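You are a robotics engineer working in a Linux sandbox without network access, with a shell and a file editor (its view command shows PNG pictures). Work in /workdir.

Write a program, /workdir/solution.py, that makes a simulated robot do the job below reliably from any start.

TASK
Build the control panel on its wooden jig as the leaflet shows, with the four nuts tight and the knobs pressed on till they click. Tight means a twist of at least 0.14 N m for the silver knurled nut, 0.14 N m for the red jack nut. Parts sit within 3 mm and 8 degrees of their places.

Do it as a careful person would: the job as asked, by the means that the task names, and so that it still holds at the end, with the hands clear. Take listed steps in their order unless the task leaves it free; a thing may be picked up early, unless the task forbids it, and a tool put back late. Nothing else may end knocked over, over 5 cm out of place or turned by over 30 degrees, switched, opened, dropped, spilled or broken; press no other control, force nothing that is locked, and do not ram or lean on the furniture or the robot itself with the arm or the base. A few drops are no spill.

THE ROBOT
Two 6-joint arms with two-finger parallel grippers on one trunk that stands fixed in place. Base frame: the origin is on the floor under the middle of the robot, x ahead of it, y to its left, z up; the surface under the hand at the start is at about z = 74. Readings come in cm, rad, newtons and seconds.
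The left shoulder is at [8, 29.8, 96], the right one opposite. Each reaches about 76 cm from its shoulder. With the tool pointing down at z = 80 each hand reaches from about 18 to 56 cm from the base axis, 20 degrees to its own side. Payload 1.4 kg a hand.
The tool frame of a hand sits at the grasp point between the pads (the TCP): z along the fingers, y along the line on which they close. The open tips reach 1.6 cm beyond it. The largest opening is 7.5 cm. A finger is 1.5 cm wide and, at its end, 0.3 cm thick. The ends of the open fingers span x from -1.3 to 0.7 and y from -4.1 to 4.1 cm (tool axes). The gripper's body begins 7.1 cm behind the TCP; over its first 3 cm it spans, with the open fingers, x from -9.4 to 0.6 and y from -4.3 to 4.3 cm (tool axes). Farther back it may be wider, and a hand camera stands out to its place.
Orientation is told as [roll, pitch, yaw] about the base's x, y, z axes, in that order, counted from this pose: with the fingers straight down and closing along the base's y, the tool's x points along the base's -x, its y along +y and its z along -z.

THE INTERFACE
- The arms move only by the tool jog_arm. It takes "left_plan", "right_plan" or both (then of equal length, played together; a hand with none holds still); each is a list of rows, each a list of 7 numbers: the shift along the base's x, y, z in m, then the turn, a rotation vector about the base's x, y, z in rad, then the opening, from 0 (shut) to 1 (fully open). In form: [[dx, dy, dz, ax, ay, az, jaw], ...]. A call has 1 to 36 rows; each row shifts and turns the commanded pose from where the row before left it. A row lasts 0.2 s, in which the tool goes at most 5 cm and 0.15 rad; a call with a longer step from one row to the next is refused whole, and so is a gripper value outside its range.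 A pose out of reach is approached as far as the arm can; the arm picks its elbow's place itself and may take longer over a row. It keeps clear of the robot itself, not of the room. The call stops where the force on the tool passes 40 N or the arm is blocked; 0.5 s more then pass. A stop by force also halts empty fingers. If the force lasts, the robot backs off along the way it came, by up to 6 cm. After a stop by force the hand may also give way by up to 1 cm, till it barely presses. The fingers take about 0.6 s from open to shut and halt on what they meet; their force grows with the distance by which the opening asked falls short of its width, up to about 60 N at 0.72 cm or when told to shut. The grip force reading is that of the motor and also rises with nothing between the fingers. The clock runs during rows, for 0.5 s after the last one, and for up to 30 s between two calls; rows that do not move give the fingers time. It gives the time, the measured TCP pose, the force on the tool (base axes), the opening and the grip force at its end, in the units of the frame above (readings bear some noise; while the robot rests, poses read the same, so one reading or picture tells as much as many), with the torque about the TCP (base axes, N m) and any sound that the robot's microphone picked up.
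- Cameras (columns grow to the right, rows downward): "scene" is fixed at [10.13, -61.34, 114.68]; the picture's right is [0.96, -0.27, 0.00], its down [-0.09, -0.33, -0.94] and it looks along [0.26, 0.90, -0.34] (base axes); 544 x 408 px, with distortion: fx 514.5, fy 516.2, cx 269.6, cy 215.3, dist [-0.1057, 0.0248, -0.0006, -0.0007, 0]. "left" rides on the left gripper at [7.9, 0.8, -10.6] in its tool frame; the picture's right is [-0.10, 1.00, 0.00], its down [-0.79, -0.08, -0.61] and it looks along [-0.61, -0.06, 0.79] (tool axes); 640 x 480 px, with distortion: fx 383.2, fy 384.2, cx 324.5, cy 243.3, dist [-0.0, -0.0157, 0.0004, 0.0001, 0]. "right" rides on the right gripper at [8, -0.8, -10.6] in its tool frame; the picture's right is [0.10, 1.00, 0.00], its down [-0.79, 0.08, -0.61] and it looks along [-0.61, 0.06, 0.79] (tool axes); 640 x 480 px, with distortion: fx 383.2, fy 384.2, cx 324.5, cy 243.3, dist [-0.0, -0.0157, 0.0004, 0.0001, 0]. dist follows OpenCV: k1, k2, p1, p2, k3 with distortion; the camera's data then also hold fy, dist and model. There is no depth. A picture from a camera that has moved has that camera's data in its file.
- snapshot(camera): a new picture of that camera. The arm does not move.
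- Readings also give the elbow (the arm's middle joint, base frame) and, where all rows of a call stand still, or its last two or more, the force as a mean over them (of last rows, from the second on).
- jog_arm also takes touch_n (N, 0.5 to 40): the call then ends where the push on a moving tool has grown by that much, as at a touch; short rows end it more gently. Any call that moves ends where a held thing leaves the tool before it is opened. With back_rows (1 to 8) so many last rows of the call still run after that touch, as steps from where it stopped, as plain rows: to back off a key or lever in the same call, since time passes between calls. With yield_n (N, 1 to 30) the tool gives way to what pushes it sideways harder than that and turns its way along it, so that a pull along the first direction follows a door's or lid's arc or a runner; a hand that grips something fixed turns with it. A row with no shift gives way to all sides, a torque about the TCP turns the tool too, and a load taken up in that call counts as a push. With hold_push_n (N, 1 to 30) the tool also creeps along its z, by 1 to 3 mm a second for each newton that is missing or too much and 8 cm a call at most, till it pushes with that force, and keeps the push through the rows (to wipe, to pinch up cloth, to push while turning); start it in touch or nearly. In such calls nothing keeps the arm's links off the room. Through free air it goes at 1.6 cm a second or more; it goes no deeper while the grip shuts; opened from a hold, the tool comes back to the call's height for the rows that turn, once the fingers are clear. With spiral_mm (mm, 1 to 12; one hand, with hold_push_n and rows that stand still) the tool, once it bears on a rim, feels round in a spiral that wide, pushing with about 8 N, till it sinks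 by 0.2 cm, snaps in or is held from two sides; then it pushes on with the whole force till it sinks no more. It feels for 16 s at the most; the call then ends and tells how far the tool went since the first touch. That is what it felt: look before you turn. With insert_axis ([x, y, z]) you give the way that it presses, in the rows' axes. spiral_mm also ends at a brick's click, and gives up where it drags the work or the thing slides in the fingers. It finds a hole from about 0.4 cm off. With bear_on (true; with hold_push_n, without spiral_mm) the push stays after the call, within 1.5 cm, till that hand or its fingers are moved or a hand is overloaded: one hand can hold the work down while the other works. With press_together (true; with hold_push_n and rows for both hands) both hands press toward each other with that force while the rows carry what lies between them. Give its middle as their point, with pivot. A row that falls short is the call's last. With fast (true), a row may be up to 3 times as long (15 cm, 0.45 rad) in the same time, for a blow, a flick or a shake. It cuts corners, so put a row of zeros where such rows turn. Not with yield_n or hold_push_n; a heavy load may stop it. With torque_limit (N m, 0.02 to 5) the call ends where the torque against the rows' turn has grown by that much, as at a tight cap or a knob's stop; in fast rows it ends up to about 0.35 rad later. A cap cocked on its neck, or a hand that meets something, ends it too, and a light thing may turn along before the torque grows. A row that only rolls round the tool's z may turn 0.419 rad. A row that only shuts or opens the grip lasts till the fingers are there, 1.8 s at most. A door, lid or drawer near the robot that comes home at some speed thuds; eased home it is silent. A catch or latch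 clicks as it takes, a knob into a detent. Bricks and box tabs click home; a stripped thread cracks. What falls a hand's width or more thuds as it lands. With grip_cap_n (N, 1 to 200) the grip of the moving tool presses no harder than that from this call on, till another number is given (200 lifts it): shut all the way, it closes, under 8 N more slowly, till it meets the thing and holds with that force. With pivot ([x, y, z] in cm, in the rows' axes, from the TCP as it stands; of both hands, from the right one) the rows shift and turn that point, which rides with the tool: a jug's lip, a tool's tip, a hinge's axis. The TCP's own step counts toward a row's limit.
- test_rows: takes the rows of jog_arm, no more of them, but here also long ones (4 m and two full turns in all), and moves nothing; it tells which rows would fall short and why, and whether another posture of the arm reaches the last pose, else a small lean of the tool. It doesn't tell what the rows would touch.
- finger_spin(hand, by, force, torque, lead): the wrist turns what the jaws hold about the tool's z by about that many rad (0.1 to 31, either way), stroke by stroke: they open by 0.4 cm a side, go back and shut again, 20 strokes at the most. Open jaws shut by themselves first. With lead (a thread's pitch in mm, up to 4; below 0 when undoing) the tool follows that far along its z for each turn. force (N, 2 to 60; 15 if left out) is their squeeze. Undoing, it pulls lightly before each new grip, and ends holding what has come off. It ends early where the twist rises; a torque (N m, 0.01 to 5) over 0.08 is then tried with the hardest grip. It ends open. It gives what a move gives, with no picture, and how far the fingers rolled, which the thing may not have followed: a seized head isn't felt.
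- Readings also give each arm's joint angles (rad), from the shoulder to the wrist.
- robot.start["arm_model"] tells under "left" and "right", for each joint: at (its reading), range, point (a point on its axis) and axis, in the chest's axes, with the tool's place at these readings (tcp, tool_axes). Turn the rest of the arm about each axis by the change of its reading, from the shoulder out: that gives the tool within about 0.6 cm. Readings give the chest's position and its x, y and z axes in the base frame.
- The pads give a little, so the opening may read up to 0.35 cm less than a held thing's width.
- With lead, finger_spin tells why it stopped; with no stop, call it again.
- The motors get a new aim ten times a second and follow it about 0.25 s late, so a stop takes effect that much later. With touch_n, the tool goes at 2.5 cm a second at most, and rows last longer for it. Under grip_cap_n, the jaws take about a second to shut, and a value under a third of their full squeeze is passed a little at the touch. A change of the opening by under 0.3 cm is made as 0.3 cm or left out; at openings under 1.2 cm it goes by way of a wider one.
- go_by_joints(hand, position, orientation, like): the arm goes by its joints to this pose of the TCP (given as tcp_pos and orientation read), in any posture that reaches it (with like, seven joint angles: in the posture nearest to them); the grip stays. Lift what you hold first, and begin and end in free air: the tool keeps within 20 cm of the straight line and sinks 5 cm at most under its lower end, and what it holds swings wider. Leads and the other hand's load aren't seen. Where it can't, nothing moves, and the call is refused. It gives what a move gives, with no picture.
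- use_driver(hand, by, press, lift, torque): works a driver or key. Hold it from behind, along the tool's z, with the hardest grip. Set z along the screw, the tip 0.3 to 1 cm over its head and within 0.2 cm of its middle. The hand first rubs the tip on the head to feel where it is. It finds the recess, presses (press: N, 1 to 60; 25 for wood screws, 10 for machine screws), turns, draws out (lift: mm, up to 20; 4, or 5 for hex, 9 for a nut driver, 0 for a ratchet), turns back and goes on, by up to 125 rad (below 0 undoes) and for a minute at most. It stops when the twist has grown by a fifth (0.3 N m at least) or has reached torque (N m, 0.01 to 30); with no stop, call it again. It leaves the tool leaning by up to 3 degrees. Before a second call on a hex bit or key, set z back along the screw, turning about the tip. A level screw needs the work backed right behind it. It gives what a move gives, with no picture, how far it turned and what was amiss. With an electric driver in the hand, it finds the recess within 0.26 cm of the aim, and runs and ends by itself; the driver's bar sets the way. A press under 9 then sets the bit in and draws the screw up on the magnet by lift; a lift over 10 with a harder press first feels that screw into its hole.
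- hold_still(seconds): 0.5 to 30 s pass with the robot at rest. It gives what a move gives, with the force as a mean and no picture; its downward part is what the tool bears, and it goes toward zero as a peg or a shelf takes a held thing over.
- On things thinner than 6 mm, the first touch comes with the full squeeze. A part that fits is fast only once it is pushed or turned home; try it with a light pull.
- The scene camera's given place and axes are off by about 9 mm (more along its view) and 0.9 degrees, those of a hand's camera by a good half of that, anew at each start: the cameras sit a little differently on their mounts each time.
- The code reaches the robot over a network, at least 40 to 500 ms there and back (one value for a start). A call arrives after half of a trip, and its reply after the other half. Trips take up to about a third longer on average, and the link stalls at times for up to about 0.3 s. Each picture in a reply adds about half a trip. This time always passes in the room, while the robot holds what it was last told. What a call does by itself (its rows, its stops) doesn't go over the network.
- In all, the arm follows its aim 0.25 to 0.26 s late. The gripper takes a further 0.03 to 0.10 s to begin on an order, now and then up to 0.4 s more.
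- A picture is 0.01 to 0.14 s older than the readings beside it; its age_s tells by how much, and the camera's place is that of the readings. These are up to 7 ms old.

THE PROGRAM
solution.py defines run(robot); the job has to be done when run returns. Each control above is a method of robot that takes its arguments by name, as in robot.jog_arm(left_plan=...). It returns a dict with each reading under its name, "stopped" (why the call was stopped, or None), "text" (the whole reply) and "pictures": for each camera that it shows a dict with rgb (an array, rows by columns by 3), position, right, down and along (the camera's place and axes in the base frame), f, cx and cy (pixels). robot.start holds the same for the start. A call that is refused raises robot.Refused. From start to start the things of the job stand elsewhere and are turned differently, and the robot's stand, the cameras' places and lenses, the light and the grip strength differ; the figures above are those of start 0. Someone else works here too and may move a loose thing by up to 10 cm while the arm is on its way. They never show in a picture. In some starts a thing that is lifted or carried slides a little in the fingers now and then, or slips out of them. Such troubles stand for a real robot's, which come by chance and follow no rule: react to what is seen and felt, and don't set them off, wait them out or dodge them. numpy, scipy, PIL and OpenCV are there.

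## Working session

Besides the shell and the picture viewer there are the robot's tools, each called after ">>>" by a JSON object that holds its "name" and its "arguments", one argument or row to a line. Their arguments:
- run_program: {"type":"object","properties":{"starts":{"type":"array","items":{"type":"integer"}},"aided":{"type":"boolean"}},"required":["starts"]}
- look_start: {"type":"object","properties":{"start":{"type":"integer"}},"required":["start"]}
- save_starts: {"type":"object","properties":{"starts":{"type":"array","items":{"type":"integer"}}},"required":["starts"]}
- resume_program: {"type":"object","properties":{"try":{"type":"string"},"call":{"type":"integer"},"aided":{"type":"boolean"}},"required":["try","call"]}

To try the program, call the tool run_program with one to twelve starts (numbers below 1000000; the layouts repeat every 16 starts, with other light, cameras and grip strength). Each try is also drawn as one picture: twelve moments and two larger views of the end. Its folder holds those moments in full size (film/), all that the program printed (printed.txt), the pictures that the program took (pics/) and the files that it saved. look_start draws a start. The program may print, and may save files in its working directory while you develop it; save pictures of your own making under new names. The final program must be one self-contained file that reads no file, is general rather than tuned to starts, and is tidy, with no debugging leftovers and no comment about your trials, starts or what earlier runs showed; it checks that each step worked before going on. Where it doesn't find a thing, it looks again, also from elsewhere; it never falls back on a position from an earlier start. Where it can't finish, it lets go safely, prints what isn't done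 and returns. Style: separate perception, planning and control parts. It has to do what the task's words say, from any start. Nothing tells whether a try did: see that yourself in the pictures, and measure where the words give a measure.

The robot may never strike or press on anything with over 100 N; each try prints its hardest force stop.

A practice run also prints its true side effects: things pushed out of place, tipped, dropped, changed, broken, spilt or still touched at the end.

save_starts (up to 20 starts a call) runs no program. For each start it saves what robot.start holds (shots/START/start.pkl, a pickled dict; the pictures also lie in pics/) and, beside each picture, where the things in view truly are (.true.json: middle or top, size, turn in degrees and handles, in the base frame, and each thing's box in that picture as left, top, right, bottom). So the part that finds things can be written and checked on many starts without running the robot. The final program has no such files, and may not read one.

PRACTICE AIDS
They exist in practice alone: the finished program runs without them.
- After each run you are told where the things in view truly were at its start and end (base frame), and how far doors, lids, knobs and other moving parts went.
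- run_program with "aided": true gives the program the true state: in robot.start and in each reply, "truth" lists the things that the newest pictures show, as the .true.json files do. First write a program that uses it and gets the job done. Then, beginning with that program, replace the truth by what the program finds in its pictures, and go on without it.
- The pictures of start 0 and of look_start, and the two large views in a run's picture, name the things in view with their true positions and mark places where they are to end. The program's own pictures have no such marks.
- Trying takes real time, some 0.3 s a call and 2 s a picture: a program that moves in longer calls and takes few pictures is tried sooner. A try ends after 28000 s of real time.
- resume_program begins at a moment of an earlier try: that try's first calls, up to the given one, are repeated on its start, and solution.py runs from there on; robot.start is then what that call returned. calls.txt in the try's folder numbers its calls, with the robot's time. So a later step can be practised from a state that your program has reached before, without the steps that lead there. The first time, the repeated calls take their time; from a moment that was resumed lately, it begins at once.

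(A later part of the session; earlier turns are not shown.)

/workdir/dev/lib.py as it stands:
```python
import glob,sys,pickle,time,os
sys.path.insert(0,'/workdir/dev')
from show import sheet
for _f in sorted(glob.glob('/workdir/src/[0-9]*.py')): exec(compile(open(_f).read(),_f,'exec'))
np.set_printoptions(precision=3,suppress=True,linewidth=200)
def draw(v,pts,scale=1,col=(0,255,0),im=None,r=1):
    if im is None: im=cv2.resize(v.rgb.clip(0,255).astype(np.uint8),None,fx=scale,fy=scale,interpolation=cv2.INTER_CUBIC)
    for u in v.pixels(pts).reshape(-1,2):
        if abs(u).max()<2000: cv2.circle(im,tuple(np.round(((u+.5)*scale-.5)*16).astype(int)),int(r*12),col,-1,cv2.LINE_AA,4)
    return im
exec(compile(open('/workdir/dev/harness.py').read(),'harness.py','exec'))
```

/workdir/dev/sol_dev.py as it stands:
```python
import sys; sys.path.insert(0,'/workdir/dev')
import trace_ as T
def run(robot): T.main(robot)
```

```bash
cd /workdir; cat src/65_grips.py src/70_arm.py
```

```text
# ======================================================================================
# Planning: grips, transfers and strokes
# ======================================================================================

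TILTS = np.radians(np.arange(-35, 46, 5))
TIP_HEIGHTS = {VOLUME: 0.7, TONE: 0.7, JACK: 0.7, SILVER_NUT: 0.1, RED_NUT: 0.1, KNOB: 0.55}
NUTS = (SILVER_NUT, RED_NUT)
LIFT = 4.5
FIRST_STROKE = 8  # steps of YAWS


@dataclass
class Grips:
    """Tool poses in a thing's frame; those in one column differ only by the thing's symmetry."""
    poses: np.ndarray
    costs: np.ndarray
    width: float
    opening: float
    least_room: float = 0.1
    depths: tuple = (0.0,)  # how much lower to reach, try by try


@dataclass
class Transfer:
    """How a thing gets from where it is to its goal in one grip."""
    cost: float
    arm: object
    grips: Grips
    grip: np.ndarray  # the tool's pose in the thing's frame
    way_out: np.ndarray
    goal: np.ndarray
    final: bool


def round_grips(yaws, tilts, height, back=0.0):
    """Tool poses about an upright thing's axis, the lowest corner of the tips at this height."""
    yaws, tilts = np.broadcast_arrays(yaws, tilts)
    axes, x = hand_turn(yaws, tilts), np.minimum(0.5 * tilts - 0.05 + back, FINGER_FRONT)
    corner = np.maximum((FINGER_FRONT - x) * np.sin(tilts), (FINGER_BACK[0][0] - x) * np.sin(tilts))
    return pose(axes, (height + corner)[..., None] * UP - x[..., None] * axes[..., 0] - TIP * axes[..., 2])


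def tilt_costs(tilts):
    return 2.5 * tilts ** 2 + 0.6 * np.maximum(-tilts, 0)


def edge_grips(frame, least_depth):
    """Pinches across the plate, reaching as far below its top as the table lets them."""
    grips, costs = [], []
    for y, wanted, yaw in product((0.3, -1.1, 1.1, -2.2, 2.2), (0.6, 0.4), (np.pi / 2, -np.pi / 2)):
        tips = carry(frame, [(x, y + side, 0) for x in (-2.6, 2.6) for side in (-0.5, 0.5)])
        depth = np.clip(tips[:, 2].min() - TABLE, least_depth, wanted)
        for tilt in np.radians([0, 10, 20, -10] if depth > 0.5 else [0]):
            grips.append(shift(y=y, z=-depth) @ round_grips(yaw, tilt, 0))
            costs.append(0.12 * abs(y - 0.3) + 2 * abs(tilt) + 0.6 - depth)
    return Grips(np.array([grips]), np.array(costs), PLATE.width, PLATE.width + 1.0, depths=(0.05, 0.2))


def hole_grips():
    """Pinches of the plate with a corner of each fingertip in one of two neighbouring holes."""
    grips, costs = [], []
    for y, yaw, tilt in product((0, 4.4, -4.4), (0, np.pi), np.radians([16, 20, 27, 35, 45, 55, -18, -23, -28, -35])):
        corner = FINGER_FRONT if tilt > 0 else FINGER_BACK[0][0]
        spot = upright((0, y, -PLATE_THICKNESS), yaw) @ shift(x=-0.15 * np.sign(tilt) * np.cos(2 * tilt))
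        grips.append(spot @ pose(hand_turn(0, tilt)) @ shift(-corner, 0, -TIP))
        costs.append(0.3 * abs(y) + 3 * max(0.45 - abs(tilt), 0) + 0.1 * (tilt < 0))
    return Grips(np.array([grips]), np.array(costs), 3.6, 4.4 - FINGER_THICKNESS[0][0], depths=(0.15, 0.35))


def part_grips(kind, back=0.0, higher=0.0):
    """Grips round an upright part; `back` moves it toward the fingers' front edge."""
    poses, costs = round_grips(YAWS[:, None], TILTS, TIP_HEIGHTS[kind] + higher, back), tilt_costs(TILTS)
    if kind.has_tab:
        tab_hidden = 0.35 * np.minimum(1 - np.cos(YAWS[:, None]), 1)
        poses, costs = poses.reshape(1, -1, 4, 4), (costs + tab_hidden).ravel()
    return Grips(poses, costs, kind.width, kind.width + 1.2)


def relay_grips(kind):
    """Grips that are good enough to move a part to a better place, the surest first."""
    yield part_grips(kind)
    for back, higher in ((0, 0.1), (0.3, 0.2), (0.7, 0.3)):
        yield replace(part_grips(kind, back, higher), opening=kind.width + 0.7, least_room=0.0)


def visit_costs(bench, arm, tools, opening, but, way_out, least_room=0.1):
    """What speaks against coming down to these tool poses; infinite where arm or hand don't fit."""
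    stops = pose(place=np.array([0, 0.2, 0.5, 1])[:, None] * np.asarray(way_out)[..., None, :]) @ tools[..., None, :, :]
    q = arm.calibration.backward(stops)
    slack = arm.calibration.slack(q).min(-1)
    room, good = np.full(slack.shape, -1.0), slack > 0.03
    if good.any():
        room[good] = free_room(bench, arm, q[good].reshape(-1, 6), hand_spheres(opening), but).reshape(-1, 4).min(1)
    costs = (0.04 / np.clip(slack, 0.03, 0.4) + 0.25 / np.clip(room, 0.1, 1.0)
             + 0.3 * np.abs(q[..., 0, 4] - np.pi / 2) + 0.05 * np.abs(q[..., 0, 5]))
    return np.where(room > least_room, costs, np.inf)


def worst_on_stroke(costs, steps):
    """For each yaw (the first axis), the worst cost met on a clockwise stroke from there."""
    return np.max([np.roll(costs, k, 0) for k in range(steps + 1)], 0)


def plan_transfer(bench, arms, thing, start, grips, goal, touched=()):
    """The best way to take a thing from start to goal, or None.

    A final goal comes with the things that the tips may touch there.
    """
    costs, picks, plans = bench.varied(grips.costs), start @ grips.poses, []
    slanted = picks[..., :3, 2] * LIFT / np.minimum(picks[..., 2:3, 2], -0.5)
    beneath = touched if start[2, 3] > -1 else ()
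    for arm in arms:
        puts = visit_costs(bench, arm, goal @ grips.poses, grips.opening, [thing, *touched], 3 * UP)
        if thing.kind in NUTS and touched:
            puts = worst_on_stroke(puts, FIRST_STROKE)
        for way_out, extra in ((np.broadcast_to(LIFT * UP, slanted.shape), 0), (slanted, 0.3)):
            takes = visit_costs(bench, arm, picks, grips.opening, [thing, *beneath], way_out, grips.least_room)
            eyes = way_out + (picks @ arm.linkage.mount)[..., :3, 3]
            takes += 0.8 * behind_shelf(bench, eyes, start[:3, 3] - [0.5, 0, 0])
            total = takes.min(0) + puts.min(0) + costs + extra
            k = total.argmin()
            take, put = takes[:, k].argmin(), puts[:, k].argmin()
            plans.append(Transfer(total[k], arm, grips, grips.poses[take, k], way_out[take, k],
                                  goal @ grips.poses[put, k] @ inverse(grips.poses[take, k]), bool(touched)))
            if total[k] < 2:
                break
    best = min(plans, key=lambda plan: plan.cost)
    return best if np.isfinite(best.cost) else None


def plan_strokes(bench, arms, kind, seat, touched):
    """The arm, its grip at the start of a stroke and the stroke's length, for turning a nut down."""
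    grips, choices = round_grips(YAWS[:, None], TILTS, 0.22), []
    for arm in arms:
        costs = visit_costs(bench, arm, seat @ grips, kind.width + 1.0, touched, 2.5 * UP) + bench.varied(tilt_costs(TILTS))
        for steps in range(5, 20):
            total = worst_on_stroke(costs, steps) + 18 / steps
            start = np.unravel_index(total.argmin(), total.shape)
            choices.append((total[start], arm, grips[start], steps * (YAWS[1] - YAWS[0])))
    best = min(choices, key=lambda choice: choice[0])
    return best[1:] if np.isfinite(best[0]) else None


def best_apart(places, costs, most, apart=4.0):
    """The indices of the cheapest places that aren't close to each other."""
    chosen, costs = [], costs.copy()
    while len(chosen) < most and np.isfinite(costs.min()):
        chosen.append(costs.argmin())
        costs[norm(places - places[chosen[-1]]) < apart] = np.inf
    return chosen


def free_spots(bench, but):
    """Places on the table with room around them and within easy reach, the best first."""
    spots = np.array([(x, y, TABLE) for x in range(-16, 14) for y in range(-20, 21)], float)
    room = np.min([thing.distance(spots + 0.3 * UP) for thing in bench.things(but)], 0)
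    ahead, beside, _ = carry(inverse(bench.shelf.frame), spots).T
    costs = 0.6 * np.maximum(4.5 - room, 0) + 0.1 * np.maximum(np.abs(ahead - 37) - 3, 0) + 0.02 * np.abs(beside)
    return spots[best_apart(spots, np.where((room > 2.8) & (ahead > 25), costs, np.inf), 6)]


def blind_spots(bench, views, covers):
    """Places on the table that the views show poorly, the worst first."""
    spots = np.array([(x, y, TABLE + 0.8) for x in range(-18, 19) for y in range(-24, 25)], float)
    shown = sum(clearness(view, spots, covers) for view in views)
    wanted = (shown < 0.6) & (bench.jig.distance(spots) > 0.8) & (carry(inverse(bench.shelf.frame), spots)[:, 0] > 16)
    return spots[best_apart(spots, np.where(wanted, shown + 0.01 * norm(spots), np.inf), 7, 8.0)]


def plate_spots(bench, but):
    """Poses for the plate to lie in: those on its rest, and those where the mat has most room."""
    outline = thing_spheres(PLATE, shift(z=0.3))
    on_rest = [lying(PLATE, REST_TOP + (x, 0, 0), yaw) for yaw in (0, np.pi) for x in (0, 0.9, 1.5)]
    on_rest = [frame for frame in on_rest if bench.room(frame[None], outline, [*but, bench.rest])[0] > 0.3]
    x, y, yaw = np.array(list(product(range(-15, 14), range(-16, 17, 2), np.radians(np.arange(-90, 91, 30))))).T
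    frames = lying(PLATE, np.c_[x, y, np.full(len(x), TABLE)], yaw)
    fingers = np.array([(side * 2.6, 0, 0.9, 1.0) for side in (1, -1)])
    room = bench.room(frames, np.vstack([outline[::3], fingers]), but, 2.5)
    ahead = carry(inverse(bench.shelf.frame), frames[:, :3, 3])[:, 0]
    costs = 0.1 * np.maximum(np.abs(ahead - 40) - 5, 0) + 0.3 * np.abs(yaw) + 0.03 * np.abs(y) - room
    return on_rest, frames[best_apart(frames[:, :3, 3], np.where(room > 0.5, costs, np.inf), 10)]


def plan_plate(bench, arms, plate, goal, touched):
    """The plate's next move. It is best taken by its edges where it lies raised, and gets there by its holes."""
    def by_edges(start, least_depth):
        return plan_transfer(bench, arms, plate, start, edge_grips(start, least_depth), goal, touched)

    def by_holes(spots, least_depth):
        plans = [(plan_transfer(bench, arms, plate, plate.frame, hole_grips(), spot), by_edges(spot, least_depth))
                 for spot in spots if norm(spot[:3, 3] - plate.place) > 0.5]
        plans = [(relay.cost + onward.cost, relay) for relay, onward in plans if relay and onward]
        return min(plans, key=lambda plan: plan[0])[1] if plans else None

    on_rest, on_mat = plate_spots(bench, [plate])
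    return (by_edges(plate.frame, 0.4) or by_holes(on_rest, 0.4)
            or by_edges(plate.frame, PLATE_THICKNESS) or by_holes(on_mat, PLATE_THICKNESS))


def plan_relay(bench, arms, part):
    """A transfer to a place from which the part is easy to take, or None."""
    kind, spots = part.kind, free_spots(bench, [part])[:3]
    goals = [lying(kind, spot, yaw) for yaw in ((0, 1, -1, 2, -2, 3) if kind.has_tab else (0,)) for spot in spots
             if norm(spot - part.place) > 2]
    for grips in relay_grips(kind):
        if any(np.isfinite(visit_costs(bench, arm, part.frame @ grips.poses, grips.opening, [part], 0.1 * UP,
                                       grips.least_room)).any() for arm in arms):
            for goal in goals:
                plan = plan_transfer(bench, arms, part, part.frame, grips, goal)
                if plan:
                    return plan
    return None


def plan_fetch(bench, arms, things, goal, touched, fussy):
    """Which of these like things to take next, and how. If fussy, a poor grip is bettered by a relay."""
    if things[0].kind is PLATE:
        return things[0], plan_plate(bench, arms, things[0], goal, touched)
    options = []
    for part in things:
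        plan = plan_transfer(bench, arms, part, part.frame, part_grips(part.kind), goal, touched)
        options.append((plan.cost if plan else np.inf, part, plan))
        if options[-1][0] < 1.5:
            break
    for cost, part, plan in sorted(options, key=lambda option: option[0]):
        if cost > (2.0 + bench.whim if fussy else 99):
            plan = plan_relay(bench, arms, part) or plan
        if plan:
            return part, plan
    return things[0], None


def plan_put_down(bench, arm, kind, held):
    """Where the thing in the hand can be put down in the grip that it has, or None."""
    if kind is PLATE:
        on_rest, on_mat = plate_spots(bench, ())
        choices = [frame[None] for frame in [*on_rest, *on_mat]]
    else:
        choices = [lying(kind, spot, YAWS) for spot in free_spots(bench, ())]
    for frames in choices:
        tools = np.array([raised(tool, hand_spheres(kind.width), TABLE) for tool in frames @ inverse(held)])
        costs = visit_costs(bench, arm, tools, kind.width + 1.2, (), 3 * UP) + 0.1 * np.abs(np.arctan2(frames[:, 1, 0], frames[:, 0, 0]))
        if np.isfinite(costs.min()):
            return tools[costs.argmin()] @ held
    return None


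# ======================================================================================
# Control: one arm
# ======================================================================================

MOST_LAG = 0.03


class Mishap(Exception):
    """Something went otherwise than planned; the step may be tried again."""


class Dropped(Mishap):
    """The thing in the hand has slipped out."""


class OutOfReach(Mishap):
    """The arm has stopped short of its goal by itself."""


class Arm:
    """Moves one hand to true poses over the jig and takes its pictures."""

    def __init__(self, robot, side, state):
        self.robot, self.side, self.state = robot, side, state
        self.linkage = Linkage(side, state["chest position"])
        self.calibration = Calibration(self.linkage)
        self.jaw = FULL_OPENING
        self.play = np.zeros(3)
        self.drift = np.zeros(3)
        self.aim, self.lag = self.told, np.zeros(6)
        self.clicked = False

    def reading(self, name):
        return self.state[f"{self.side}_{name}"]

    @property
    def told(self):
        """The tool's pose as the robot tells it."""
        axes = Rotation.from_euler("xyz", self.reading("orientation")).as_matrix() @ np.diag([-1.0, 1, -1])
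        return pose(axes, self.reading("tcp_pos"))

    @property
    def q(self):
        return self.linkage.backward(self.told)

    @property
    def tool(self):
        return shift(*self.drift) @ self.calibration.forward(self.q, self.play)[0]

    @property
    def opening(self):
        return self.reading("opening")

    @property
    def force(self):
        return np.array(self.reading("contact_force"))

    def jog(self, joints, touching=False, **options):
        """Plays joint readings, one a row. Tells whether a limit that was asked for ended the move.

        The soft arm rests a little off its aim; that lag is learnt in free air and allowed for.
        """
        before = self.q
        aims = self.linkage.forward(np.clip(np.atleast_2d(joints) + self.lag, JOINT_LOW + 0.003, JOINT_HIGH - 0.003))[0]
        aims = np.concatenate([in_steps(a, b, 4.5, 0.145) for a, b in zip([self.aim, *aims], aims)])
        stopped = False
        for first in range(0, len(aims), 36):
            stopped = stopped or self.send(aims[first:first + 36], **options)
        if not stopped and not touching:
            lag = np.clip(self.linkage.backward(self.aim) - self.q, -MOST_LAG, MOST_LAG)
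            self.aim = self.linkage.forward(self.q + lag)[0]
            self.lag += np.clip(np.abs(self.q - before).max() / 0.3, 0.4, 0.8) * (lag - self.lag)
        return stopped

    def send(self, aims, **options):
        before, poses = self.q, np.concatenate([self.aim[None], aims])
        swings = Rotation.from_matrix(poses[1:, :3, :3] @ np.swapaxes(poses[:-1, :3, :3], 1, 2)).as_rotvec()
        rows = np.c_[np.diff(poses[:, :3, 3], axis=0) / 100, swings, np.full(len(aims), self.jaw / FULL_OPENING)]
        rows[np.abs(rows) < 1e-9] = 0
        try:
            reply = self.robot.jog_arm(**{f"{self.side}_plan": rows.tolist()}, **options)
        except self.robot.Refused as refusal:
            raise Mishap(f"the robot refused a move: {refusal}") from refusal
        self.state.clear()
        self.state.update(reply)
        self.play = np.clip(self.play + (self.q - before)[Calibration.LOOSE_JOINTS] / 0.002, -1, 1)
        self.clicked |= any(line.startswith("heard") and ("snap" in line or "click" in line)
                            for line in reply["text"].splitlines())
        stopped, fell_short = reply["stopped"], "out of reach" in reply["text"]
        self.aim, self.lag = (self.told, np.zeros(6)) if stopped or fell_short else (aims[-1], self.lag)
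        if stopped and "asked" not in stopped:
            raise (Dropped if "left the tool" in stopped else Mishap)(stopped)
        if fell_short and not is_at(self.aim, aims[-1], 1.0):
            raise OutOfReach(f"the {self.side} arm can't get where it should")
        return bool(stopped)

    def joints_for(self, tools):
        """Readings at which the tool has these poses, one after the other."""
        tools = shift(*-self.drift) @ tools
        way = np.diff(self.calibration.backward(tools, self.play), axis=0, prepend=self.q[None])
        play, plays = self.play, []
        for step in way[:, Calibration.LOOSE_JOINTS]:
            play = np.clip(play + step / 0.002, -1, 1)
            plays.append(play)
        return self.calibration.backward(tools, np.array(plays))

    def move(self, target, step=2.0, **options):
        """Goes straight to the target, so many cm a row."""
        return self.jog(self.joints_for(in_steps(self.tool, target, step, 0.1)), **options)

    def settle(self, target, tolerance=0.05, tries=3):
        for _ in range(tries):
            if norm(self.tool[:3, 3] - target[:3, 3]) < tolerance:
                break
            self.move(target)

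    def come_down(self, target, way_out, depth=0.0):
        """Ends a move at the target or so far below it, the last bit so gently that the tips may meet something."""
        near = shift(*0.6 * way_out / way_out[2]) @ target
        self.move(near, step=1.2)
        self.settle(near, 0.08, 2)
        self.move(shift(z=-depth) @ target, step=0.3, touching=True)

    def swing_to(self, joints):
        return self.jog(eased(self.linkage, self.q, joints))

    def set_jaw(self, opening, **options):
        self.jaw = opening
        self.send(self.aim[None], **options)

    def grip(self, width, force):
        """Shuts the fingers. Tells whether they hold something of this width; they may be slow to get there."""
        for _ in range(2):
            self.set_jaw(0, grip_cap_n=force)
            if abs(self.opening - width + 0.15) < 0.4:
                return True
        return False

    def shoot(self):
        return self.robot.snapshot(camera=self.side)["pictures"][self.side]

    def snapshot(self):
        view = View(self.shoot())
        view.tool = self.tool
        view.eye = view.tool @ self.calibration.mount
        view.mask_fingers(self.calibration.mount, self.opening)
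        return view

    def look(self, covers=()):
        """Takes a picture, and corrects the arm's calibration if the jig is in it."""
        view, known = self.snapshot(), len(self.calibration.sightings)
        covariance = track_jig(view, 1.0 if known < 6 else 0.3, covers, known < 6) if known else None
        if covariance is None and known < 6:
            covariance = find_jig(view)
        view.on_jig = covariance is not None
        if view.on_jig:
            self.calibration.learn(self.q, self.play, view.eye, covariance)
            self.drift = np.zeros(3)
            expected = self.tool
            gain = 0.05 ** 2 * inverse(0.05 ** 2 * np.eye(3) + covariance[:3, :3])
            self.drift = expected[:3, :3] @ gain @ (inverse(expected) @ view.tool)[:3, 3]
        return view
```

```bash
cd /workdir; cat src/80_skills.py src/85_handling.py src/90_job.py
```

```text
# ======================================================================================
# Control: getting ready and looking around
# ======================================================================================

SURVEY = np.array([(x, y, TABLE) for row, y in enumerate((-20, -7, 6, 18)) for x in (-13, 0, 12)[::(-1) ** row]])


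class Worker:
    """Both arms at the bench; one works while the other is parked."""

    def __init__(self, robot):
        state = dict(robot.start)
        self.arms = [Arm(robot, side, state) for side in ("left", "right")]
        self.bench = Bench()
        self.out = None

    @staticmethod
    def park_pose(arm):
        return pose(hand_turn(0), (27, -42 * arm.linkage.sense, 96))

    def park(self):
        arm = self.out
        if arm:
            self.go(arm, arm.calibration.stand @ self.park_pose(arm))
            self.out = None

    def go(self, arm, goal, spheres=None, but=()):
        if self.out is not arm:
            self.park()
            self.out = arm
        spheres = hand_spheres(arm.jaw) if spheres is None else spheres
        way = plan_way(self.bench, arm, goal, spheres, but)
        if way is None:
            raise Mishap("the hand has no free way")
        arm.drift = np.zeros(3)
        return arm.jog(way)

    def look_from(self, arm, tool):
        """A picture from this pose, or from as near to it as the arm gets."""
        arm.jaw = FULL_OPENING
        with suppress(OutOfReach):
            self.go(arm, tool)
        return arm.look(self.bench.things())

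    def find_jig_with(self, arm):
        """Learns how the camera sits on the hand, then looks for the jig."""
        def visit(x, y, tilt):
            place = (x, -y * arm.linkage.sense, 96) + 3 * self.bench.varied(np.zeros(3))
            arm.swing_to(arm.linkage.backward(pose(hand_turn(0, tilt), place)))

        arm.calibration, arm.jaw, shots = Calibration(arm.linkage), FULL_OPENING, []
        for spot in ((28, 22, 0), (26, 12, 0.05), (30, 4, 0.15)):
            visit(*spot)
            shots.append(arm.shoot())
        mount = find_mount(View(dict(shots[0], rgb=np.mean([shot["rgb"] for shot in shots], 0))), arm.linkage.mount)
        arm.calibration.set_mount(mount.values, mount.information)
        for spot in ((34, -4, 0.25), (27, -3, 0), (34, 9, 0.25), (27, 9, 0), (30, -10, 0.15), (30, 16, 0.15), (24, 3, 0)):
            if arm.look().on_jig:
                return
            visit(*spot)
        raise Mishap("the jig can't be found")

    def calibrate(self, arm):
        """Looks at the jig from postures that differ as much as they can."""
        self.find_jig_with(arm)
        self.out, self.bench.shelf.frame = arm, arm.calibration.stand
        visited = [arm.q]
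        for distance in (26, 22, 19, 22, 19, 22, 19, 19):
            tools = np.vstack([viewpoints(self.bench, arm, np.array([0, y, 0]), distance)[0] for y in (-3, 3)])
            gaps = norm((arm.calibration.backward(tools)[:, None] - visited) * [1, 1, 1, 1, 1.5, 0.4])
            if len(tools):
                self.look_from(arm, tools[gaps.min(1).argmax()])
                visited.append(arm.q)
        if len(arm.calibration.sightings) < 5:
            raise Mishap("the jig was seen too seldom")

    def get_ready(self):
        for arm in self.arms:
            arm.swing_to(arm.linkage.backward(self.park_pose(arm)))
        self.out = None
        for arm in self.arms:
            self.park()
            self.calibrate(arm)

    def best_viewpoint(self, target, distance, variety):
        """The arm and the pose from which a place is best seen; from farther off if need be."""
        best = np.inf, None, None
        for farther, arm in product((0, 3, 6), self.arms):
            if best[0] > farther / 3 + 1.0 + variety / 2 or not farther:
                tools, costs = viewpoints(self.bench, arm, target, distance + farther)
                costs += farther / 3 + 0.15 * (arm is not self.out) + variety * self.bench.chance.random(len(costs))
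                best = min([best] + [(cost, arm, tool) for cost, tool in zip(costs, tools)], key=lambda one: one[0])
        return best[1:]

    def look_over(self, targets, distance, variety=0.0):
        """Pictures of these places, taken with as few changes of arm as may be."""
        plans = [self.best_viewpoint(target, distance, variety) for target in targets]
        plans = sorted((plan for plan in plans if plan[0]), key=lambda plan: plan[0] is not self.out)
        return [self.look_from(arm, tool) for arm, tool in plans]


# ======================================================================================
# Control: taking things and putting them down
# ======================================================================================

GRIP_FORCES = {VOLUME: 25, TONE: 25, JACK: 25, PLATE: 30, SILVER_NUT: 30, RED_NUT: 30, KNOB: 45}
SURE = 0.55  # the share of its edges that a thing has to show
CLEAR_OF_ALL = 5.5
PART_COUNT = 12


class Handler(Worker):
    """Carries one thing at a time: `load` is that thing and `held` its pose in the tool's frame."""

    def __init__(self, robot):
        super().__init__(robot)
        self.load = self.held = self.wide = None

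    def covers(self, but=()):
        return [thing for thing in self.bench.things(but) if thing.kind is not NEIGHBOURS]

    def survey(self):
        """Finds the loose things anew; after a mishap from other places than before."""
        bench, change = self.bench, min(self.bench.whim, 1.0)
        with_plate = all(thing.kind is not PLATE for thing in bench.fitted)
        views = self.look_over(SURVEY + change * bench.chance.uniform(-3, 3, 3) * [1, 1, 0], 25 - 2 * change, change)
        covers = self.covers(bench.loose) + [bench.shelf]
        bench.loose = search_table(views, covers, with_plate)
        if len(bench.loose + bench.fitted) < PART_COUNT:
            views += self.look_over(blind_spots(bench, views, covers), 21, change)
            bench.loose = search_table(views, covers, with_plate)

    def look_again(self, thing, view):
        """Measures a thing from close by. Tells whether it is there, and whether all is as it was known."""
        fit = measure_again(thing, view, self.covers([thing]))
        if fit.share() < SURE:
            return False, False
        moved, thing.frame = norm(fit.frame[:3, 3] - thing.place), settled(thing.kind, fit.frame)
        newcomers = search_table([view], self.covers() + [self.bench.shelf], False)
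        self.bench.loose += newcomers
        return True, moved < 0.6 and not newcomers

    def approach(self, thing, plan):
        """Brings the open hand above the thing; False if the plan has to be made anew."""
        def go_above():
            plan.arm.jaw = plan.grips.opening
            self.go(plan.arm, shift(*plan.way_out) @ thing.frame @ plan.grip)

        go_above()
        there, as_known = self.look_again(thing, plan.arm.look(self.covers()))
        if not there:
            for view in self.look_over([thing.place], 19, self.bench.whim):
                there, as_known = self.look_again(thing, view)
            if not there:
                raise Mishap(f"the {thing.kind.name} is no longer where it was")
            go_above()
        return as_known

    def take_hold(self, thing, plan):
        """Grips the thing; False if the plan has to be made anew."""
        arm, grips = plan.arm, plan.grips
        if not self.approach(thing, plan):
            return False
        self.wide = grips.opening
        for depth in grips.depths:
            arm.come_down(thing.frame @ plan.grip, plan.way_out, depth)
            held = inverse(arm.tool) @ thing.frame
            held[1, 3] = inverse(plan.grip)[1, 3]
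            if arm.grip(grips.width, GRIP_FORCES[thing.kind]):
                self.bench.loose.remove(thing)
                self.load, self.held = thing, held
                return True
            arm.set_jaw(self.wide)
        raise Mishap(f"the fingers missed the {thing.kind.name}")

    def pick(self, thing, plan):
        """Takes the thing up; False if the plan has to be made anew."""
        if not self.take_hold(thing, plan):
            return False
        self.out.move(shift(*plan.way_out) @ thing.frame @ plan.grip, step=1.0)
        self.look_at_load()
        return True

    def sees_load(self):
        """Measures how the load sits in the fingers. Tells whether that worked."""
        arm, kind = self.out, self.load.kind
        if arm.opening < 0.5:
            raise Dropped(f"the {kind.name} has left the fingers")
        view = arm.look(self.covers() + [Thing(kind, arm.tool @ self.held)])
        fit = measure_held(kind, self.held, view, self.covers())
        if fit.share() > 0.42:
            self.held = inverse(view.tool) @ fit.frame
        return fit.share() > 0.3

    def look_at_load(self):
        if not self.sees_load():
            raise Mishap(f"the {self.load.kind.name} doesn't sit in the fingers as it should")

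    def carry_to(self, frame):
        arm = self.out
        spheres = np.vstack([hand_spheres(arm.opening), thing_spheres(self.load.kind, self.held)])
        self.go(arm, frame @ inverse(self.held), spheres)

    def move_load(self, frame, step=0.3):
        self.out.move(frame @ inverse(self.held), step=step, touching=True)

    def height_over(self, frame):
        return (self.out.tool @ self.held)[2, 3] - frame[2, 3]

    def release(self, frame):
        """Leaves the load at this pose and draws back."""
        arm, thing = self.out, self.load
        thing.frame, self.load = frame, None
        self.bench.loose.append(thing)
        arm.set_jaw(self.wide)
        arm.move(shift(z=3) @ arm.tool, step=1.0)
        return thing

    def put_down(self, frame):
        self.carry_to(shift(z=2) @ frame)
        self.sees_load()
        self.out.come_down(raised(frame @ inverse(self.held), hand_spheres(self.wide), TABLE), UP, 0.08)
        return self.release(frame)

    def fetch(self, kind, goal, touched):
        """Takes up a thing of this kind in a grip that suits the goal. Gives the goal, turned as suits the grip."""
        relays = 0
        for _ in range(10):
            if all(thing.kind is not kind for thing in self.bench.loose):
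                self.survey()
            things = [thing for thing in self.bench.loose if thing.kind is kind]
            if not things:
                raise Mishap(f"no {kind.name} is to be seen")
            thing, plan = plan_fetch(self.bench, self.arms, things, goal, touched, fussy=relays < 2)
            if not plan:
                raise Mishap(f"the {kind.name} can't be reached")
            if self.pick(thing, plan):
                if plan.final:
                    return plan.goal
                self.put_down(plan.goal)
                relays += 1
        raise Mishap(f"the {kind.name} can't be taken")

    def recover(self):
        """Lifts the hand clear and puts down what it holds. After a mishap, nothing on the table is sure."""
        arm = self.out
        if arm:
            if not self.load and arm.jaw == 0:
                arm.set_jaw(min(max(self.wide, arm.opening + 0.8), FULL_OPENING))
            clear = raised(arm.tool, hand_spheres(arm.opening), CLEAR_OF_ALL if arm.tool[2, 3] > 0.5 else TRAVEL_HEIGHT)
            arm.move(clear, step=1.0)
        if self.load:
            frame = plan_put_down(self.bench, arm, self.load.kind, self.held)
            if frame is None:
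                raise Mishap(f"there is no room to put the {self.load.kind.name} down")
            self.put_down(frame)
        self.bench.loose = []


# ======================================================================================
# Control: the job
# ======================================================================================

PLATE_SEAT = upright((POCKETS[0, 0], 0, 1.0))
NUT_SEATS = upright(POCKETS * [1, 1, 0] + UP)
NUT_STARTS = {SILVER_NUT: 0.6, RED_NUT: 0.45}  # above the seat, where the thread takes
KNOB_SEATS = upright(POCKETS[:3] * [1, 1, 0] + 1.95 * UP)
INTO_POCKET = ((0.15, 0.04), (0.22, 0.08), (0.15, 0.3), (0.32, 0.04), (0.25, 0.3))
OVER_SHAFTS = ((0.15, 0.01), (0.25, 0.02), (0.35, 0.03), (0.45, 0.02))
OVER_BUSHES = ((0.1, 0.01), (0.16, 0.02), (0.22, 0.01), (0.3, 0.03))
OVER_SHAFT = ((0.18, 0.04), (0.28, 0.04), (0.38, 0.04), (0.48, 0.04))
TWIST, THREAD_PITCH = 0.26, 0.1
FIRM_PUSH = 28
ATTEMPTS = 7


class Builder(Handler):
    """The leaflet's steps."""

    def near(self, place):
        """The fitted things that the tips may come close to when working at this place."""
        return [thing for thing in self.bench.fitted if thing.kind is PLATE or norm(thing.place[:2] - place[:2]) < 1]

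    def hover(self, frame):
        """Holds the load at this pose, measured anew."""
        self.out.move(shift(z=0.3) @ frame @ inverse(self.held), step=1.0)
        self.look_at_load()
        self.out.move(frame @ inverse(self.held))
        self.out.settle(frame @ inverse(self.held), 0.04, 3)

    def feel_round(self, frame, radius, rock):
        """Rubs the load round this pose, twice, rocking it about its axis."""
        part = np.arange(1, 19) / 18
        sway = radius * np.sqrt(np.abs(np.sin(np.pi * part)))
        way = frame @ upright(np.c_[sway * np.cos(4 * np.pi * part), sway * np.sin(4 * np.pi * part), 0 * part],
                              rock * np.sin((6 if rock < 0.1 else 2) * np.pi * part))
        self.out.jog(self.out.joints_for(way @ inverse(self.held)), touching=True)

    def work_in(self, goal, rim, searches):
        """Lowers the load past a rim so high above the goal. Each search is a radius and a rocking angle."""
        def sinks():
            self.move_load(shift(z=rim - 0.7) @ goal, 0.25)
            return self.height_over(goal) < rim - 0.38

        for radius, rock in searches:
            self.hover(shift(z=rim + 0.22) @ goal)
            if sinks():
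                return
            self.move_load(shift(z=rim - 0.2) @ goal)
            self.feel_round(shift(z=rim - 0.2) @ goal, radius, rock)
            if sinks():
                return
        raise Mishap(f"the {self.load.kind.name} doesn't go in")

    def views_of(self, seat):
        """Pictures of a seat, one after the other, from different sides."""
        for distance in (17, 19, 21):
            yield from self.look_over([seat[:3, 3]], distance, variety=1.0)

    def see_at(self, kind, seat, view, heights):
        """The pose of a thing of this kind if the view shows it at or above the seat, else None."""
        covers = [thing for thing in self.covers() if thing.kind is not kind or norm(thing.place - seat[:3, 3]) > 1.5]
        fit = measure_seated(kind, seat, view, covers, heights)
        return fit.frame if fit.share() > SURE else None

    def left_at(self, kind, seat, heights):
        """The thing that an earlier attempt has left at or above this seat, if there is one."""
        if self.bench.whim:
            frames = [self.see_at(kind, seat, view, heights) for view in self.views_of(seat)]
            frames = [frame for frame in frames if frame is not None]
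            if len(frames) >= 2:
                self.bench.loose.append(Thing(kind, frames[0]))
                return self.bench.loose[-1]
        return None

    def accept(self, thing, seat, tolerance=0.2):
        """Counts the thing as fitted once it is seen to be at its seat."""
        for view in chain([self.out.look(self.covers())], self.views_of(seat)):
            frame = self.see_at(thing.kind, seat, view, (0, 0.3))
            if frame is not None and is_at(frame, seat, tolerance):
                self.bench.loose.remove(thing)
                self.bench.fitted.append(thing)
                thing.frame = seat
                return
        raise Mishap(f"the {thing.kind.name} isn't at its place")

    def seat_part(self, kind, k):
        seat = upright(POCKETS[k])
        part = self.left_at(kind, seat, (0, 0.3, 0.6))
        if not part or not is_at(part.frame, seat):
            self.fetch(kind, seat, [self.bench.jig])
            self.carry_to(shift(z=2.4) @ seat)
            self.work_in(seat, POCKET_DEPTH, INTO_POCKET)
            part = self.release(seat)
        self.accept(part, seat)

    def lay_plate(self):
        plate = self.left_at(PLATE, PLATE_SEAT, (0, 0.3, 0.6))
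        if not plate or not is_at(plate.frame, PLATE_SEAT):
            self.fetch(PLATE, PLATE_SEAT, [self.bench.jig])
            self.carry_to(shift(z=3.6) @ PLATE_SEAT)
            self.work_in(PLATE_SEAT, 2.2, OVER_SHAFTS)
            self.work_in(PLATE_SEAT, 0.62, OVER_BUSHES)
            plate = self.release(PLATE_SEAT)
        self.accept(plate, PLATE_SEAT)

    def stroke(self, grip, start, length, sink=0.0, step=0.13, **options):
        """Turns the hand clockwise about a nut's axis. Gives how far it got and whether the twist stopped it."""
        arm, part = self.out, np.linspace(0, 1, int(abs(length) / step) + 2)[1:]
        way = start @ upright(np.outer(-sink * part, UP), -length * part) @ grip
        stopped = arm.jog(arm.joints_for(way), touching=True, **options)
        turned = -heading(inverse(start) @ arm.tool @ inverse(grip))
        return length / 2 + wrap(turned - length / 2), stopped

    def start_nut(self, kind, k):
        """Sets a nut on its thread and gives it a first turn."""
        start = shift(z=NUT_STARTS[kind]) @ NUT_SEATS[k]
        goal = self.fetch(kind, start, self.near(POCKETS[k]))
        self.carry_to(shift(z=2.6) @ goal)
        if kind is SILVER_NUT:
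            self.work_in(goal, SHAFT_TOP - goal[2, 3], OVER_SHAFT)
        self.hover(shift(z=0.35) @ goal)
        try:
            self.move_load(shift(z=-0.2) @ goal, 0.2)
            self.stroke(inverse(self.held), shift(z=-0.2) @ goal, 1.3, torque_limit=TWIST)
        finally:
            nut = self.release(start)
        return nut

    def tighten(self, nut, k):
        """Turns a nut down, stroke by stroke, till the twist stops two strokes in a row early."""
        seat = NUT_SEATS[k]
        plan = plan_strokes(self.bench, self.arms, nut.kind, seat, self.near(POCKETS[k]) + [nut])
        if not plan:
            raise Mishap("the nut can't be reached")
        arm, grip, length = plan
        arm.jaw = self.wide = nut.kind.width + 1.0
        self.go(arm, shift(z=2.5) @ seat @ grip)
        arm.look(self.covers())
        start, allowed = shift(z=0.1) @ seat, 2 * np.pi * (NUT_STARTS[nut.kind] / THREAD_PITCH + 2)
        arm.come_down(start @ grip, UP)
        early_stops, stopped = 0, False
        while early_stops < 2 and allowed > 0:
            if not arm.grip(nut.kind.width, 45):
                raise Mishap("the nut isn't on its thread")
            turned, stopped = self.stroke(grip, start, min(length, 1.2) if stopped else length, sink=0.1,
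                                          step=0.06 if stopped else 0.13, torque_limit=TWIST)
            early_stops = early_stops + 1 if stopped and turned < 0.6 else 0
            allowed -= max(turned, 0.5)
            arm.set_jaw(self.wide)
            self.stroke(grip, start @ upright((0, 0, 0), -turned), -turned)
            arm.settle(start @ grip, 0.1, 2)
        arm.move(shift(z=2.5) @ start @ grip, step=1.0)
        if early_stops < 2:
            raise Mishap("the nut doesn't get tight")

    def fit_nut(self, kind, k):
        nut = self.left_at(kind, NUT_SEATS[k], (0, 0.3, 0.6)) or self.start_nut(kind, k)
        self.tighten(nut, k)
        self.accept(nut, NUT_SEATS[k])

    def push_home(self, goal):
        """Pushes the knob in the hand down till it clicks or the push is firm, and lets go of it."""
        arm = self.out
        try:
            for depth in np.arange(0.3, 2.6, 0.25):
                if arm.clicked or arm.force[2] > FIRM_PUSH:
                    break
                self.move_load(shift(z=-depth) @ goal)
            self.move_load(goal)
        finally:
            knob = self.release(goal)
        return knob

    def press_again(self, knob, k):
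        """Gives a firm push to a knob that is on its shaft already."""
        plan = plan_transfer(self.bench, self.arms, knob, knob.frame, part_grips(KNOB), knob.frame, self.near(POCKETS[k]))
        if not plan or not self.take_hold(knob, plan):
            raise Mishap("the knob on the shaft can't be gripped")
        self.out.clicked = False
        return self.push_home(KNOB_SEATS[k])

    def press_knob(self, k):
        knob = self.left_at(KNOB, KNOB_SEATS[k], (0, 0.35, 0.7, 1.05))
        if knob:
            knob = self.press_again(knob, k)
        else:
            goal = self.fetch(KNOB, KNOB_SEATS[k], self.near(POCKETS[k]))
            self.carry_to(shift(z=2.4) @ goal)
            self.out.clicked = False
            self.work_in(goal, SHAFT_TOP - goal[2, 3], OVER_SHAFT)
            knob = self.push_home(goal)
            if not self.out.clicked:
                raise Mishap("the knob didn't click")
        self.accept(knob, KNOB_SEATS[k], 0.3)

    def steps(self):
        yield "finding the jig", self.get_ready
        for k, kind in enumerate((VOLUME, VOLUME, TONE, JACK)):
            yield f"{kind.name} in pocket {k + 1}", partial(self.seat_part, kind, k)
        yield "plate", self.lay_plate
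        for k, kind in enumerate((SILVER_NUT, SILVER_NUT, SILVER_NUT, RED_NUT)):
            yield f"{kind.name} at hole {k + 1}", partial(self.fit_nut, kind, k)
        for k in range(3):
            yield f"knob on shaft {k + 1}", partial(self.press_knob, k)

    def persist(self, step):
        """Does a step, anew and a little differently after each mishap. Tells whether it was done."""
        for attempt in range(ATTEMPTS):
            self.bench.whim = 0.25 * attempt
            try:
                if attempt:
                    self.recover()
                step()
                return True
            except Mishap as mishap:
                print(f"Mishap: {mishap}")
                if isinstance(mishap, Dropped):
                    self.load = None
        return False

    def withdraw(self):
        self.recover()
        self.park()


def run(robot):
    builder = Builder(robot)
    undone = list(builder.steps())
    while undone and builder.persist(undone[0][1]):
        undone.pop(0)
    builder.persist(builder.withdraw if undone else builder.park)
    print("Not done: " + ", ".join(name for name, _ in undone) if undone else "The control panel is built.")
```

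```bash
cd /workdir; cp solution.py dev/built_033.py; cp dev/sol_dev.py solution.py; cat dev/trace_.py; cat dev/rep.py; cat dev/show.sh; cat runs/033_start205/printed.txt; cat runs/033_start200/printed.txt; ls runs/033_start205 | head
```

```text
# development only: wraps the program with a log (log.txt), pictures of fits and checkpoints
from lib import *
import lib,functools,traceback
LOG=[None];R=[None];B=[None]
def log(*a):
    if LOG[0] is None: LOG[0]=open('log.txt','a',buffering=1)
    print(f'[{R[0].n}]',*a,file=LOG[0])
def f2(x,n=2): return '('+' '.join(f'{v:.{n}f}' for v in np.ravel(x))+')'
def six(T): d=untwist(T);return f2(d[:3])+f2(np.degrees(d[3:]),0)
class Spy2(Spy):
    def __getattr__(s,name):
        if name.startswith('__'): raise AttributeError(name)
        f=getattr(s.r,name)
        def call(**k):
            x=f(**k);s.n+=1
            if x.get('truth') is not None: s.truth=x['truth']
            if x.get('stopped'): log('STOP',x['stopped'][:110])
            extra=[l for l in x.get('text','').split('\n') if l and not re.match(r'((left|right)_(tcp_pos|orientation|contact_force|wrist_torque|opening|finger_force|joint angles|elbow|mean force):|(left|right) joints allow|time|chest|truth|stopped)',l)]
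            if extra and name!='snapshot': log('TEXT',' | '.join(extra)[:200])
            return x
        return call
def true_near(kind,place):
    if not R[0].truth: return ''
    T=[t for t in truth_things(R[0].truth,jig_of(layout())) if t.kind is kind]
    if not T: return ''
    t=min(T,key=lambda t:norm(t.place-place));return t
def err(kind,frame):
    t=true_near(kind,frame[:3,3])
    return '' if not t else 'err'+f2(frame[:3,3]-t.place,1)+(f'{deg(wrap(heading(frame)-heading(t.frame))):.0f}' if kind.has_tab or kind is PLATE else '')
def shot(tag,kind,view,fit):
    p=carry(fit.frame,part_edges(kind,fit.frame,view.eye[:3,3]).points);n=f'{R[0].n:04}{tag}'
    c=np.clip(view.pixels(fit.frame[None,:3,3]+[0,0,.7])[0],(110,90),(530,390)).astype(int)
    t=true_near(kind,fit.frame[:3,3]);pickle.dump(dict(view=pack(view),kind=kind,frame=fit.frame,true=t and t.frame,held=B[0].held,covers=B[0].covers()),open(n+'.pkl','wb'))
    if kind is PLATE: sv(n,view,p,scale=1)
    else: sv(n,view,p,crop=(c[0]-105,c[1]-80,c[0]+105,c[1]+80),scale=3)
def after(cls,name,fn):
    old=getattr(cls,name)
    def new(*a,**k):
        r=old(*a,**k);fn(r,*a,**k);return r
    setattr(cls,name,new)
def before(cls,name,fn):
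    old=getattr(cls,name)
    def new(*a,**k):
        fn(*a,**k);return old(*a,**k)
    setattr(cls,name,new)
def st(a): return f'F{f2(a.force,0)} M{a.reading("wrist_torque")[2]:.2f} o{a.opening:.2f}'
def pl(p,th):
    T=th.frame@p.grip;return f"{p.arm.side} cost {p.cost:.1f} yaw {deg(np.arctan2(-T[0,1],T[1,1])):.0f} tilt {np.degrees(np.arcsin(-T[2,0])):.0f} out{f2(p.way_out,1)}"
def install():
    after(lib,'measure_again',lambda f,th,v,c:(log(' again',f'{f.share():.2f}',f2(f.values[:3]),'jig',int(v.on_jig),err(th.kind,f.frame)),shot('a',th.kind,v,f)))
    after(lib,'measure_held',lambda f,k,h,v,c:(log(' held',f'{f.share():.2f}/{f.share(TAB_EDGE):.2f}',six(inverse(v.tool@h)@f.frame),'jig',int(v.on_jig),f2(B[0].out.drift),err(k,f.frame)),shot('h',k,v,f)))
    after(lib,'measure_seated',lambda f,k,s,v,c,h=0:(log(' seated',f'{f.share():.2f}',six(inverse(s)@f.frame),'jig',int(v.on_jig),err(k,f.frame)),shot('s',k,v,f)))
    before(Handler,'take_hold',lambda s,th,p:log('pick' if p.final else 'relay',th.kind.name,f2(th.place,1),pl(p,th)))
    after(Arm,'come_down',lambda r,a,T,*w:log(' down',f2((a.tool-T)[:3,3]),st(a)))
    after(Arm,'set_jaw',lambda r,a,o,**k:o==0 and (k.get('grip_cap_n')!=45 or not 1.5<a.opening<2.15) and log(' shut',st(a)))
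    after(Handler,'move_load',lambda r,s,T,*a:log('  load',f'z{T[2,3]:.2f}',six(inverse(upright(T[:3,3]))@s.out.tool@s.held@upright((0,0,0),-heading(T))),st(s.out)))
    before(Builder,'feel_round',lambda s,T,r,k:log('  round',r,k))
    after(Builder,'stroke',lambda r,s,g,T,l,*a,**k:l>0 and log('  stroke',f'{r[0]:.2f}/{l:.2f}',st(s.out)))
    after(lib,'plan_strokes',lambda r,*a:log('strokes',r and (r[0].side,deg(np.arcsin(-r[1][2,0])),round(r[2],1))))
    after(Handler,'survey',lambda r,s:log('survey',*[t.kind.name[:3]+f2(t.place[:2],0) for t in s.bench.loose]))
    before(Mishap,'__init__',lambda s,*a:log('MISHAP',*a))
    def check(s,step):
        log('STEP',len(s.bench.fitted),f'cpu {time.process_time():.0f}');pickle.dump(s,open(f'ck_{R[0].n}.pkl','wb'))
    before(Builder,'persist',check)
def start(robot,ck=None):
    R[0]=Spy2(robot);install()
    if ck:
        b=pickle.load(open(ck,'rb'));R[0].n=int(re.search(r'ck_(\d+)',ck).group(1))
        for a in b.arms: a.robot=R[0];a.clicked=False
        b.bench.whim=0
    else: b=Builder(R[0])
    B[0]=b;return b
def main(robot,ck=None,upto=13):
    b=start(robot,ck);undone=list(b.steps())[len(b.bench.fitted)+1 if ck else 0:upto]
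    try:
        while undone and b.persist(undone[0][1]): undone.pop(0)
        b.persist(b.withdraw if undone else b.park);print('FAILED '+undone[0][0] if undone else 'done',R[0].n)
    except Exception as e: print('CRASH',undone[0][0] if undone else '',repr(e));log(traceback.format_exc())
# compact report of a batch of runs: python rep.py 023
import sys,glob,re
for d in sorted(glob.glob(f'/workdir/runs/{sys.argv[1]}_*'),key=lambda d:int(d.split('start')[1])):
    try: L=open(d+'/log.txt').read().split('\n')
    except Exception: print(d.split('_')[-1],open(d+'/printed.txt').read()[-600:].replace('\n',' | '));continue
    n=int(d.split('start')[1]);P=[l for l in open(d+'/printed.txt').read().split('\n') if l and not l.startswith('Mishap')]
    step=0;ev=[];rounds={};lo={}
    for l in L:
        if ' STEP ' in l: step=int(l.split()[2])
        if 'MISHAP' in l: ev.append(f's{step}'+l.replace(' MISHAP','')[:75])
        if ' relay ' in l: ev.append(f's{step}R')
        if ' round ' in l: rounds[step]=rounds.get(step,0)+1
        m=re.search(r'(again|held|seated) (\d\.\d\d)',l)
        if m: lo[m[1][0]]=min(lo.get(m[1][0],(9,)),(float(m[2]),l.split(']')[0][1:]))
    print(n,f'L{n%16}',P[-1][:70] if P else '','rounds',rounds,'low',' '.join(f'{k}{v[0]}@{v[1]}' for k,v in lo.items()),'|',' '.join(ev))
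#!/bin/sh
awk -F'[][]' -v a=$2 -v b=$3 '$2>=a && $2<=b' /workdir/runs/$1/log.txt | cut -c1-${4:-150}; echo
Mishap: the left arm can't get where it should
Mishap: the left arm can't get where it should
Mishap: the left arm can't get where it should
Mishap: the left arm can't get where it should
Mishap: the left arm can't get where it should
Mishap: the left arm can't get where it should
Mishap: stopped in row 36 (left hand): the force on the tool passed its limit at 40 N (the readings are from after the stop); the commanded pose is now the measured one
Mishap: the left arm can't get where it should
Mishap: the left arm can't get where it should
Mishap: the left arm can't get where it should
Mishap: the left arm can't get where it should
Mishap: the plate isn't at its place
The control panel is built.
Mishap: stopped in row 20 (left hand): the held thing left the tool; the commanded pose is now the measured one
Mishap: no volume potentiometer is to be seen
Mishap: no volume potentiometer is to be seen
Mishap: no volume potentiometer is to be seen
Mishap: no volume potentiometer is to be seen
Mishap: no volume potentiometer is to be seen
Mishap: no volume potentiometer is to be seen
Not done: volume potentiometer in pocket 2, tone potentiometer in pocket 3, jack socket in pocket 4, plate, silver nut at hole 1, silver nut at hole 2, silver nut at hole 3, red nut at hole 4, knob on shaft 1, knob on shaft 2, knob on shaft 3
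calls.txt
film
film.png
pics
printed.txt
solution.py
```

>>> {"name": "run_program", "arguments": {
  "starts": [205,200],
  "aided": true
}}

```text
start 205: the program ran to its end; ended at 1448 s after 746 calls; force stops 1, the hardest at 40 N; side effects: none; picture: runs/034_start205/film.png
truly, at the start (base frame, cm): large volume potentiometer middle [33.1, 21.5, 75.8], turned 35.0 degrees; large volume potentiometer middle [54.9, 4.4, 75.8], turned -112.0 degrees; blue tone potentiometer middle [59.7, -1.2, 75.8], turned 114.0 degrees; black jack socket middle [63.5, 10.5, 75.0], turned 139.0 degrees; tapered control panel middle [36.1, 6.5, 75.1], turned -94.0 degrees; silver knurled nut middle [43.0, 3.9, 74.4], turned -21.0 degrees; silver knurled nut middle [49.2, -14.2, 74.4], turned -3.0 degrees; silver knurled nut middle [45.1, -8.2, 74.4], turned 15.0 degrees; red jack nut middle [55.8, 13.5, 74.4], turned 47.0 degrees; black skirted knob middle [52.5, 18.5, 74.9], turned 94.0 degrees; black skirted knob middle [52.7, 23.5, 74.9], turned 26.0 degrees; black skirted knob middle [62.9, -10.3, 74.9], turned 72.0 degrees; steel pole piece middle [42.0, -23.0, 75.8], turned -90.0 degrees; steel pole piece middle [46.0, -23.0, 75.8], turned -90.0 degrees; steel pole piece middle [42.0, -27.0, 75.8], turned -90.0 degrees; steel pole piece middle [50.0, -23.0, 75.8], turned -90.0 degrees
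truly, at the end (base frame, cm): large volume potentiometer middle [48.3, 11.6, 77.7], turned -92.0 degrees; large volume potentiometer middle [48.4, 7.2, 77.7], turned -92.0 degrees; blue tone potentiometer middle [48.4, 2.8, 77.7], turned -92.0 degrees; black jack socket middle [48.4, -1.6, 76.9], turned -93.0 degrees; tapered control panel middle [49.0, 4.9, 77.4], turned -89.0 degrees; silver knurled nut middle [49.0, 2.8, 77.9], turned -39.0 degrees; silver knurled nut middle [49.0, 7.2, 77.9], turned 29.0 degrees; red jack nut middle [49.1, -1.6, 77.9], turned 38.0 degrees; black skirted knob middle [48.9, 11.6, 79.4], turned 84.0 degrees; black skirted knob middle [49.0, 7.2, 79.4], turned 6.0 degrees; green pickup base middle [36.3, -40.5, 76.2], turned -90.0 degrees; grey bar magnet middle [37.5, -56.5, 74.4], turned -90.0 degrees; steel pole piece middle [42.0, -27.0, 75.8], turned -90.0 degrees; grey bar magnet middle [42.5, -56.5, 74.4], turned -90.0 degrees; short spreader middle [51.0, 50.8, 76.4], turned 0.0 degrees; steel pole piece middle [42.0, -23.0, 75.8], turned -90.0 degrees
Mishap: stopped in row 15 (left hand): the force on the tool passed its limit at 40 N (the readings are from after the stop); the commanded pose is now the measured one
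done 746

start 200: the program ran to its end; ended at 1619 s after 697 calls; force stops 0; side effects: none; picture: runs/034_start200/film.png
truly, at the start (base frame, cm): large volume potentiometer middle [43.5, 8.6, 75.8], turned 128.0 degrees; large volume potentiometer middle [51.1, 0.6, 75.8], turned -91.0 degrees; blue tone potentiometer middle [51.4, -8.5, 75.8], turned 172.0 degrees; black jack socket middle [35.6, 3.1, 75.0], turned -85.0 degrees; tapered control panel middle [28.5, -9.0, 74.8], turned -82.0 degrees; silver knurled nut middle [39.7, -20.5, 74.4], turned -70.0 degrees; silver knurled nut middle [56.8, -20.6, 74.4], turned 145.0 degrees; silver knurled nut middle [32.1, -31.2, 74.4], turned 98.0 degrees; red jack nut middle [35.6, -14.0, 74.4], turned 154.0 degrees; black skirted knob middle [37.8, -8.2, 74.9], turned -171.0 degrees; black skirted knob middle [57.3, -13.9, 74.9], turned 172.0 degrees; black skirted knob middle [48.0, -27.3, 74.9], turned 163.0 degrees; steel pole piece middle [37.0, -33.0, 75.8], turned -90.0 degrees; steel pole piece middle [41.0, -33.0, 75.8], turned -90.0 degrees; steel pole piece middle [45.0, -33.0, 75.8], turned -90.0 degrees; steel pole piece middle [37.0, -37.0, 75.8], turned -90.0 degrees
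truly, at the end (base frame, cm): large volume potentiometer middle [43.4, -2.8, 77.7], turned -92.0 degrees; large volume potentiometer middle [43.4, 1.6, 77.7], turned -92.0 degrees; blue tone potentiometer middle [43.5, -7.2, 77.7], turned -93.0 degrees; black jack socket middle [43.4, -11.6, 76.9], turned -93.0 degrees; tapered control panel middle [44.0, -5.1, 77.4], turned -89.0 degrees; silver knurled nut middle [44.1, -7.3, 77.9], turned 114.0 degrees; silver knurled nut middle [44.0, -2.8, 77.9], turned 157.0 degrees; red jack nut middle [44.0, -11.7, 77.9], turned -169.0 degrees; black skirted knob middle [44.0, -7.3, 79.4], turned -141.0 degrees; black skirted knob middle [44.0, -2.8, 79.4], turned -167.0 degrees; green pickup base middle [31.3, -50.5, 76.2], turned -90.0 degrees; steel pole piece middle [37.0, -37.0, 75.8], turned -90.0 degrees; steel pole piece middle [37.0, -33.0, 75.8], turned -90.0 degrees; steel pole piece middle [41.0, -37.0, 75.8], turned -90.0 degrees; steel pole piece middle [41.0, -33.0, 75.8], turned -90.0 degrees; steel pole piece middle [45.0, -37.0, 75.8], turned -90.0 degrees
Mishap: the knob is no longer where it was
done 697
```

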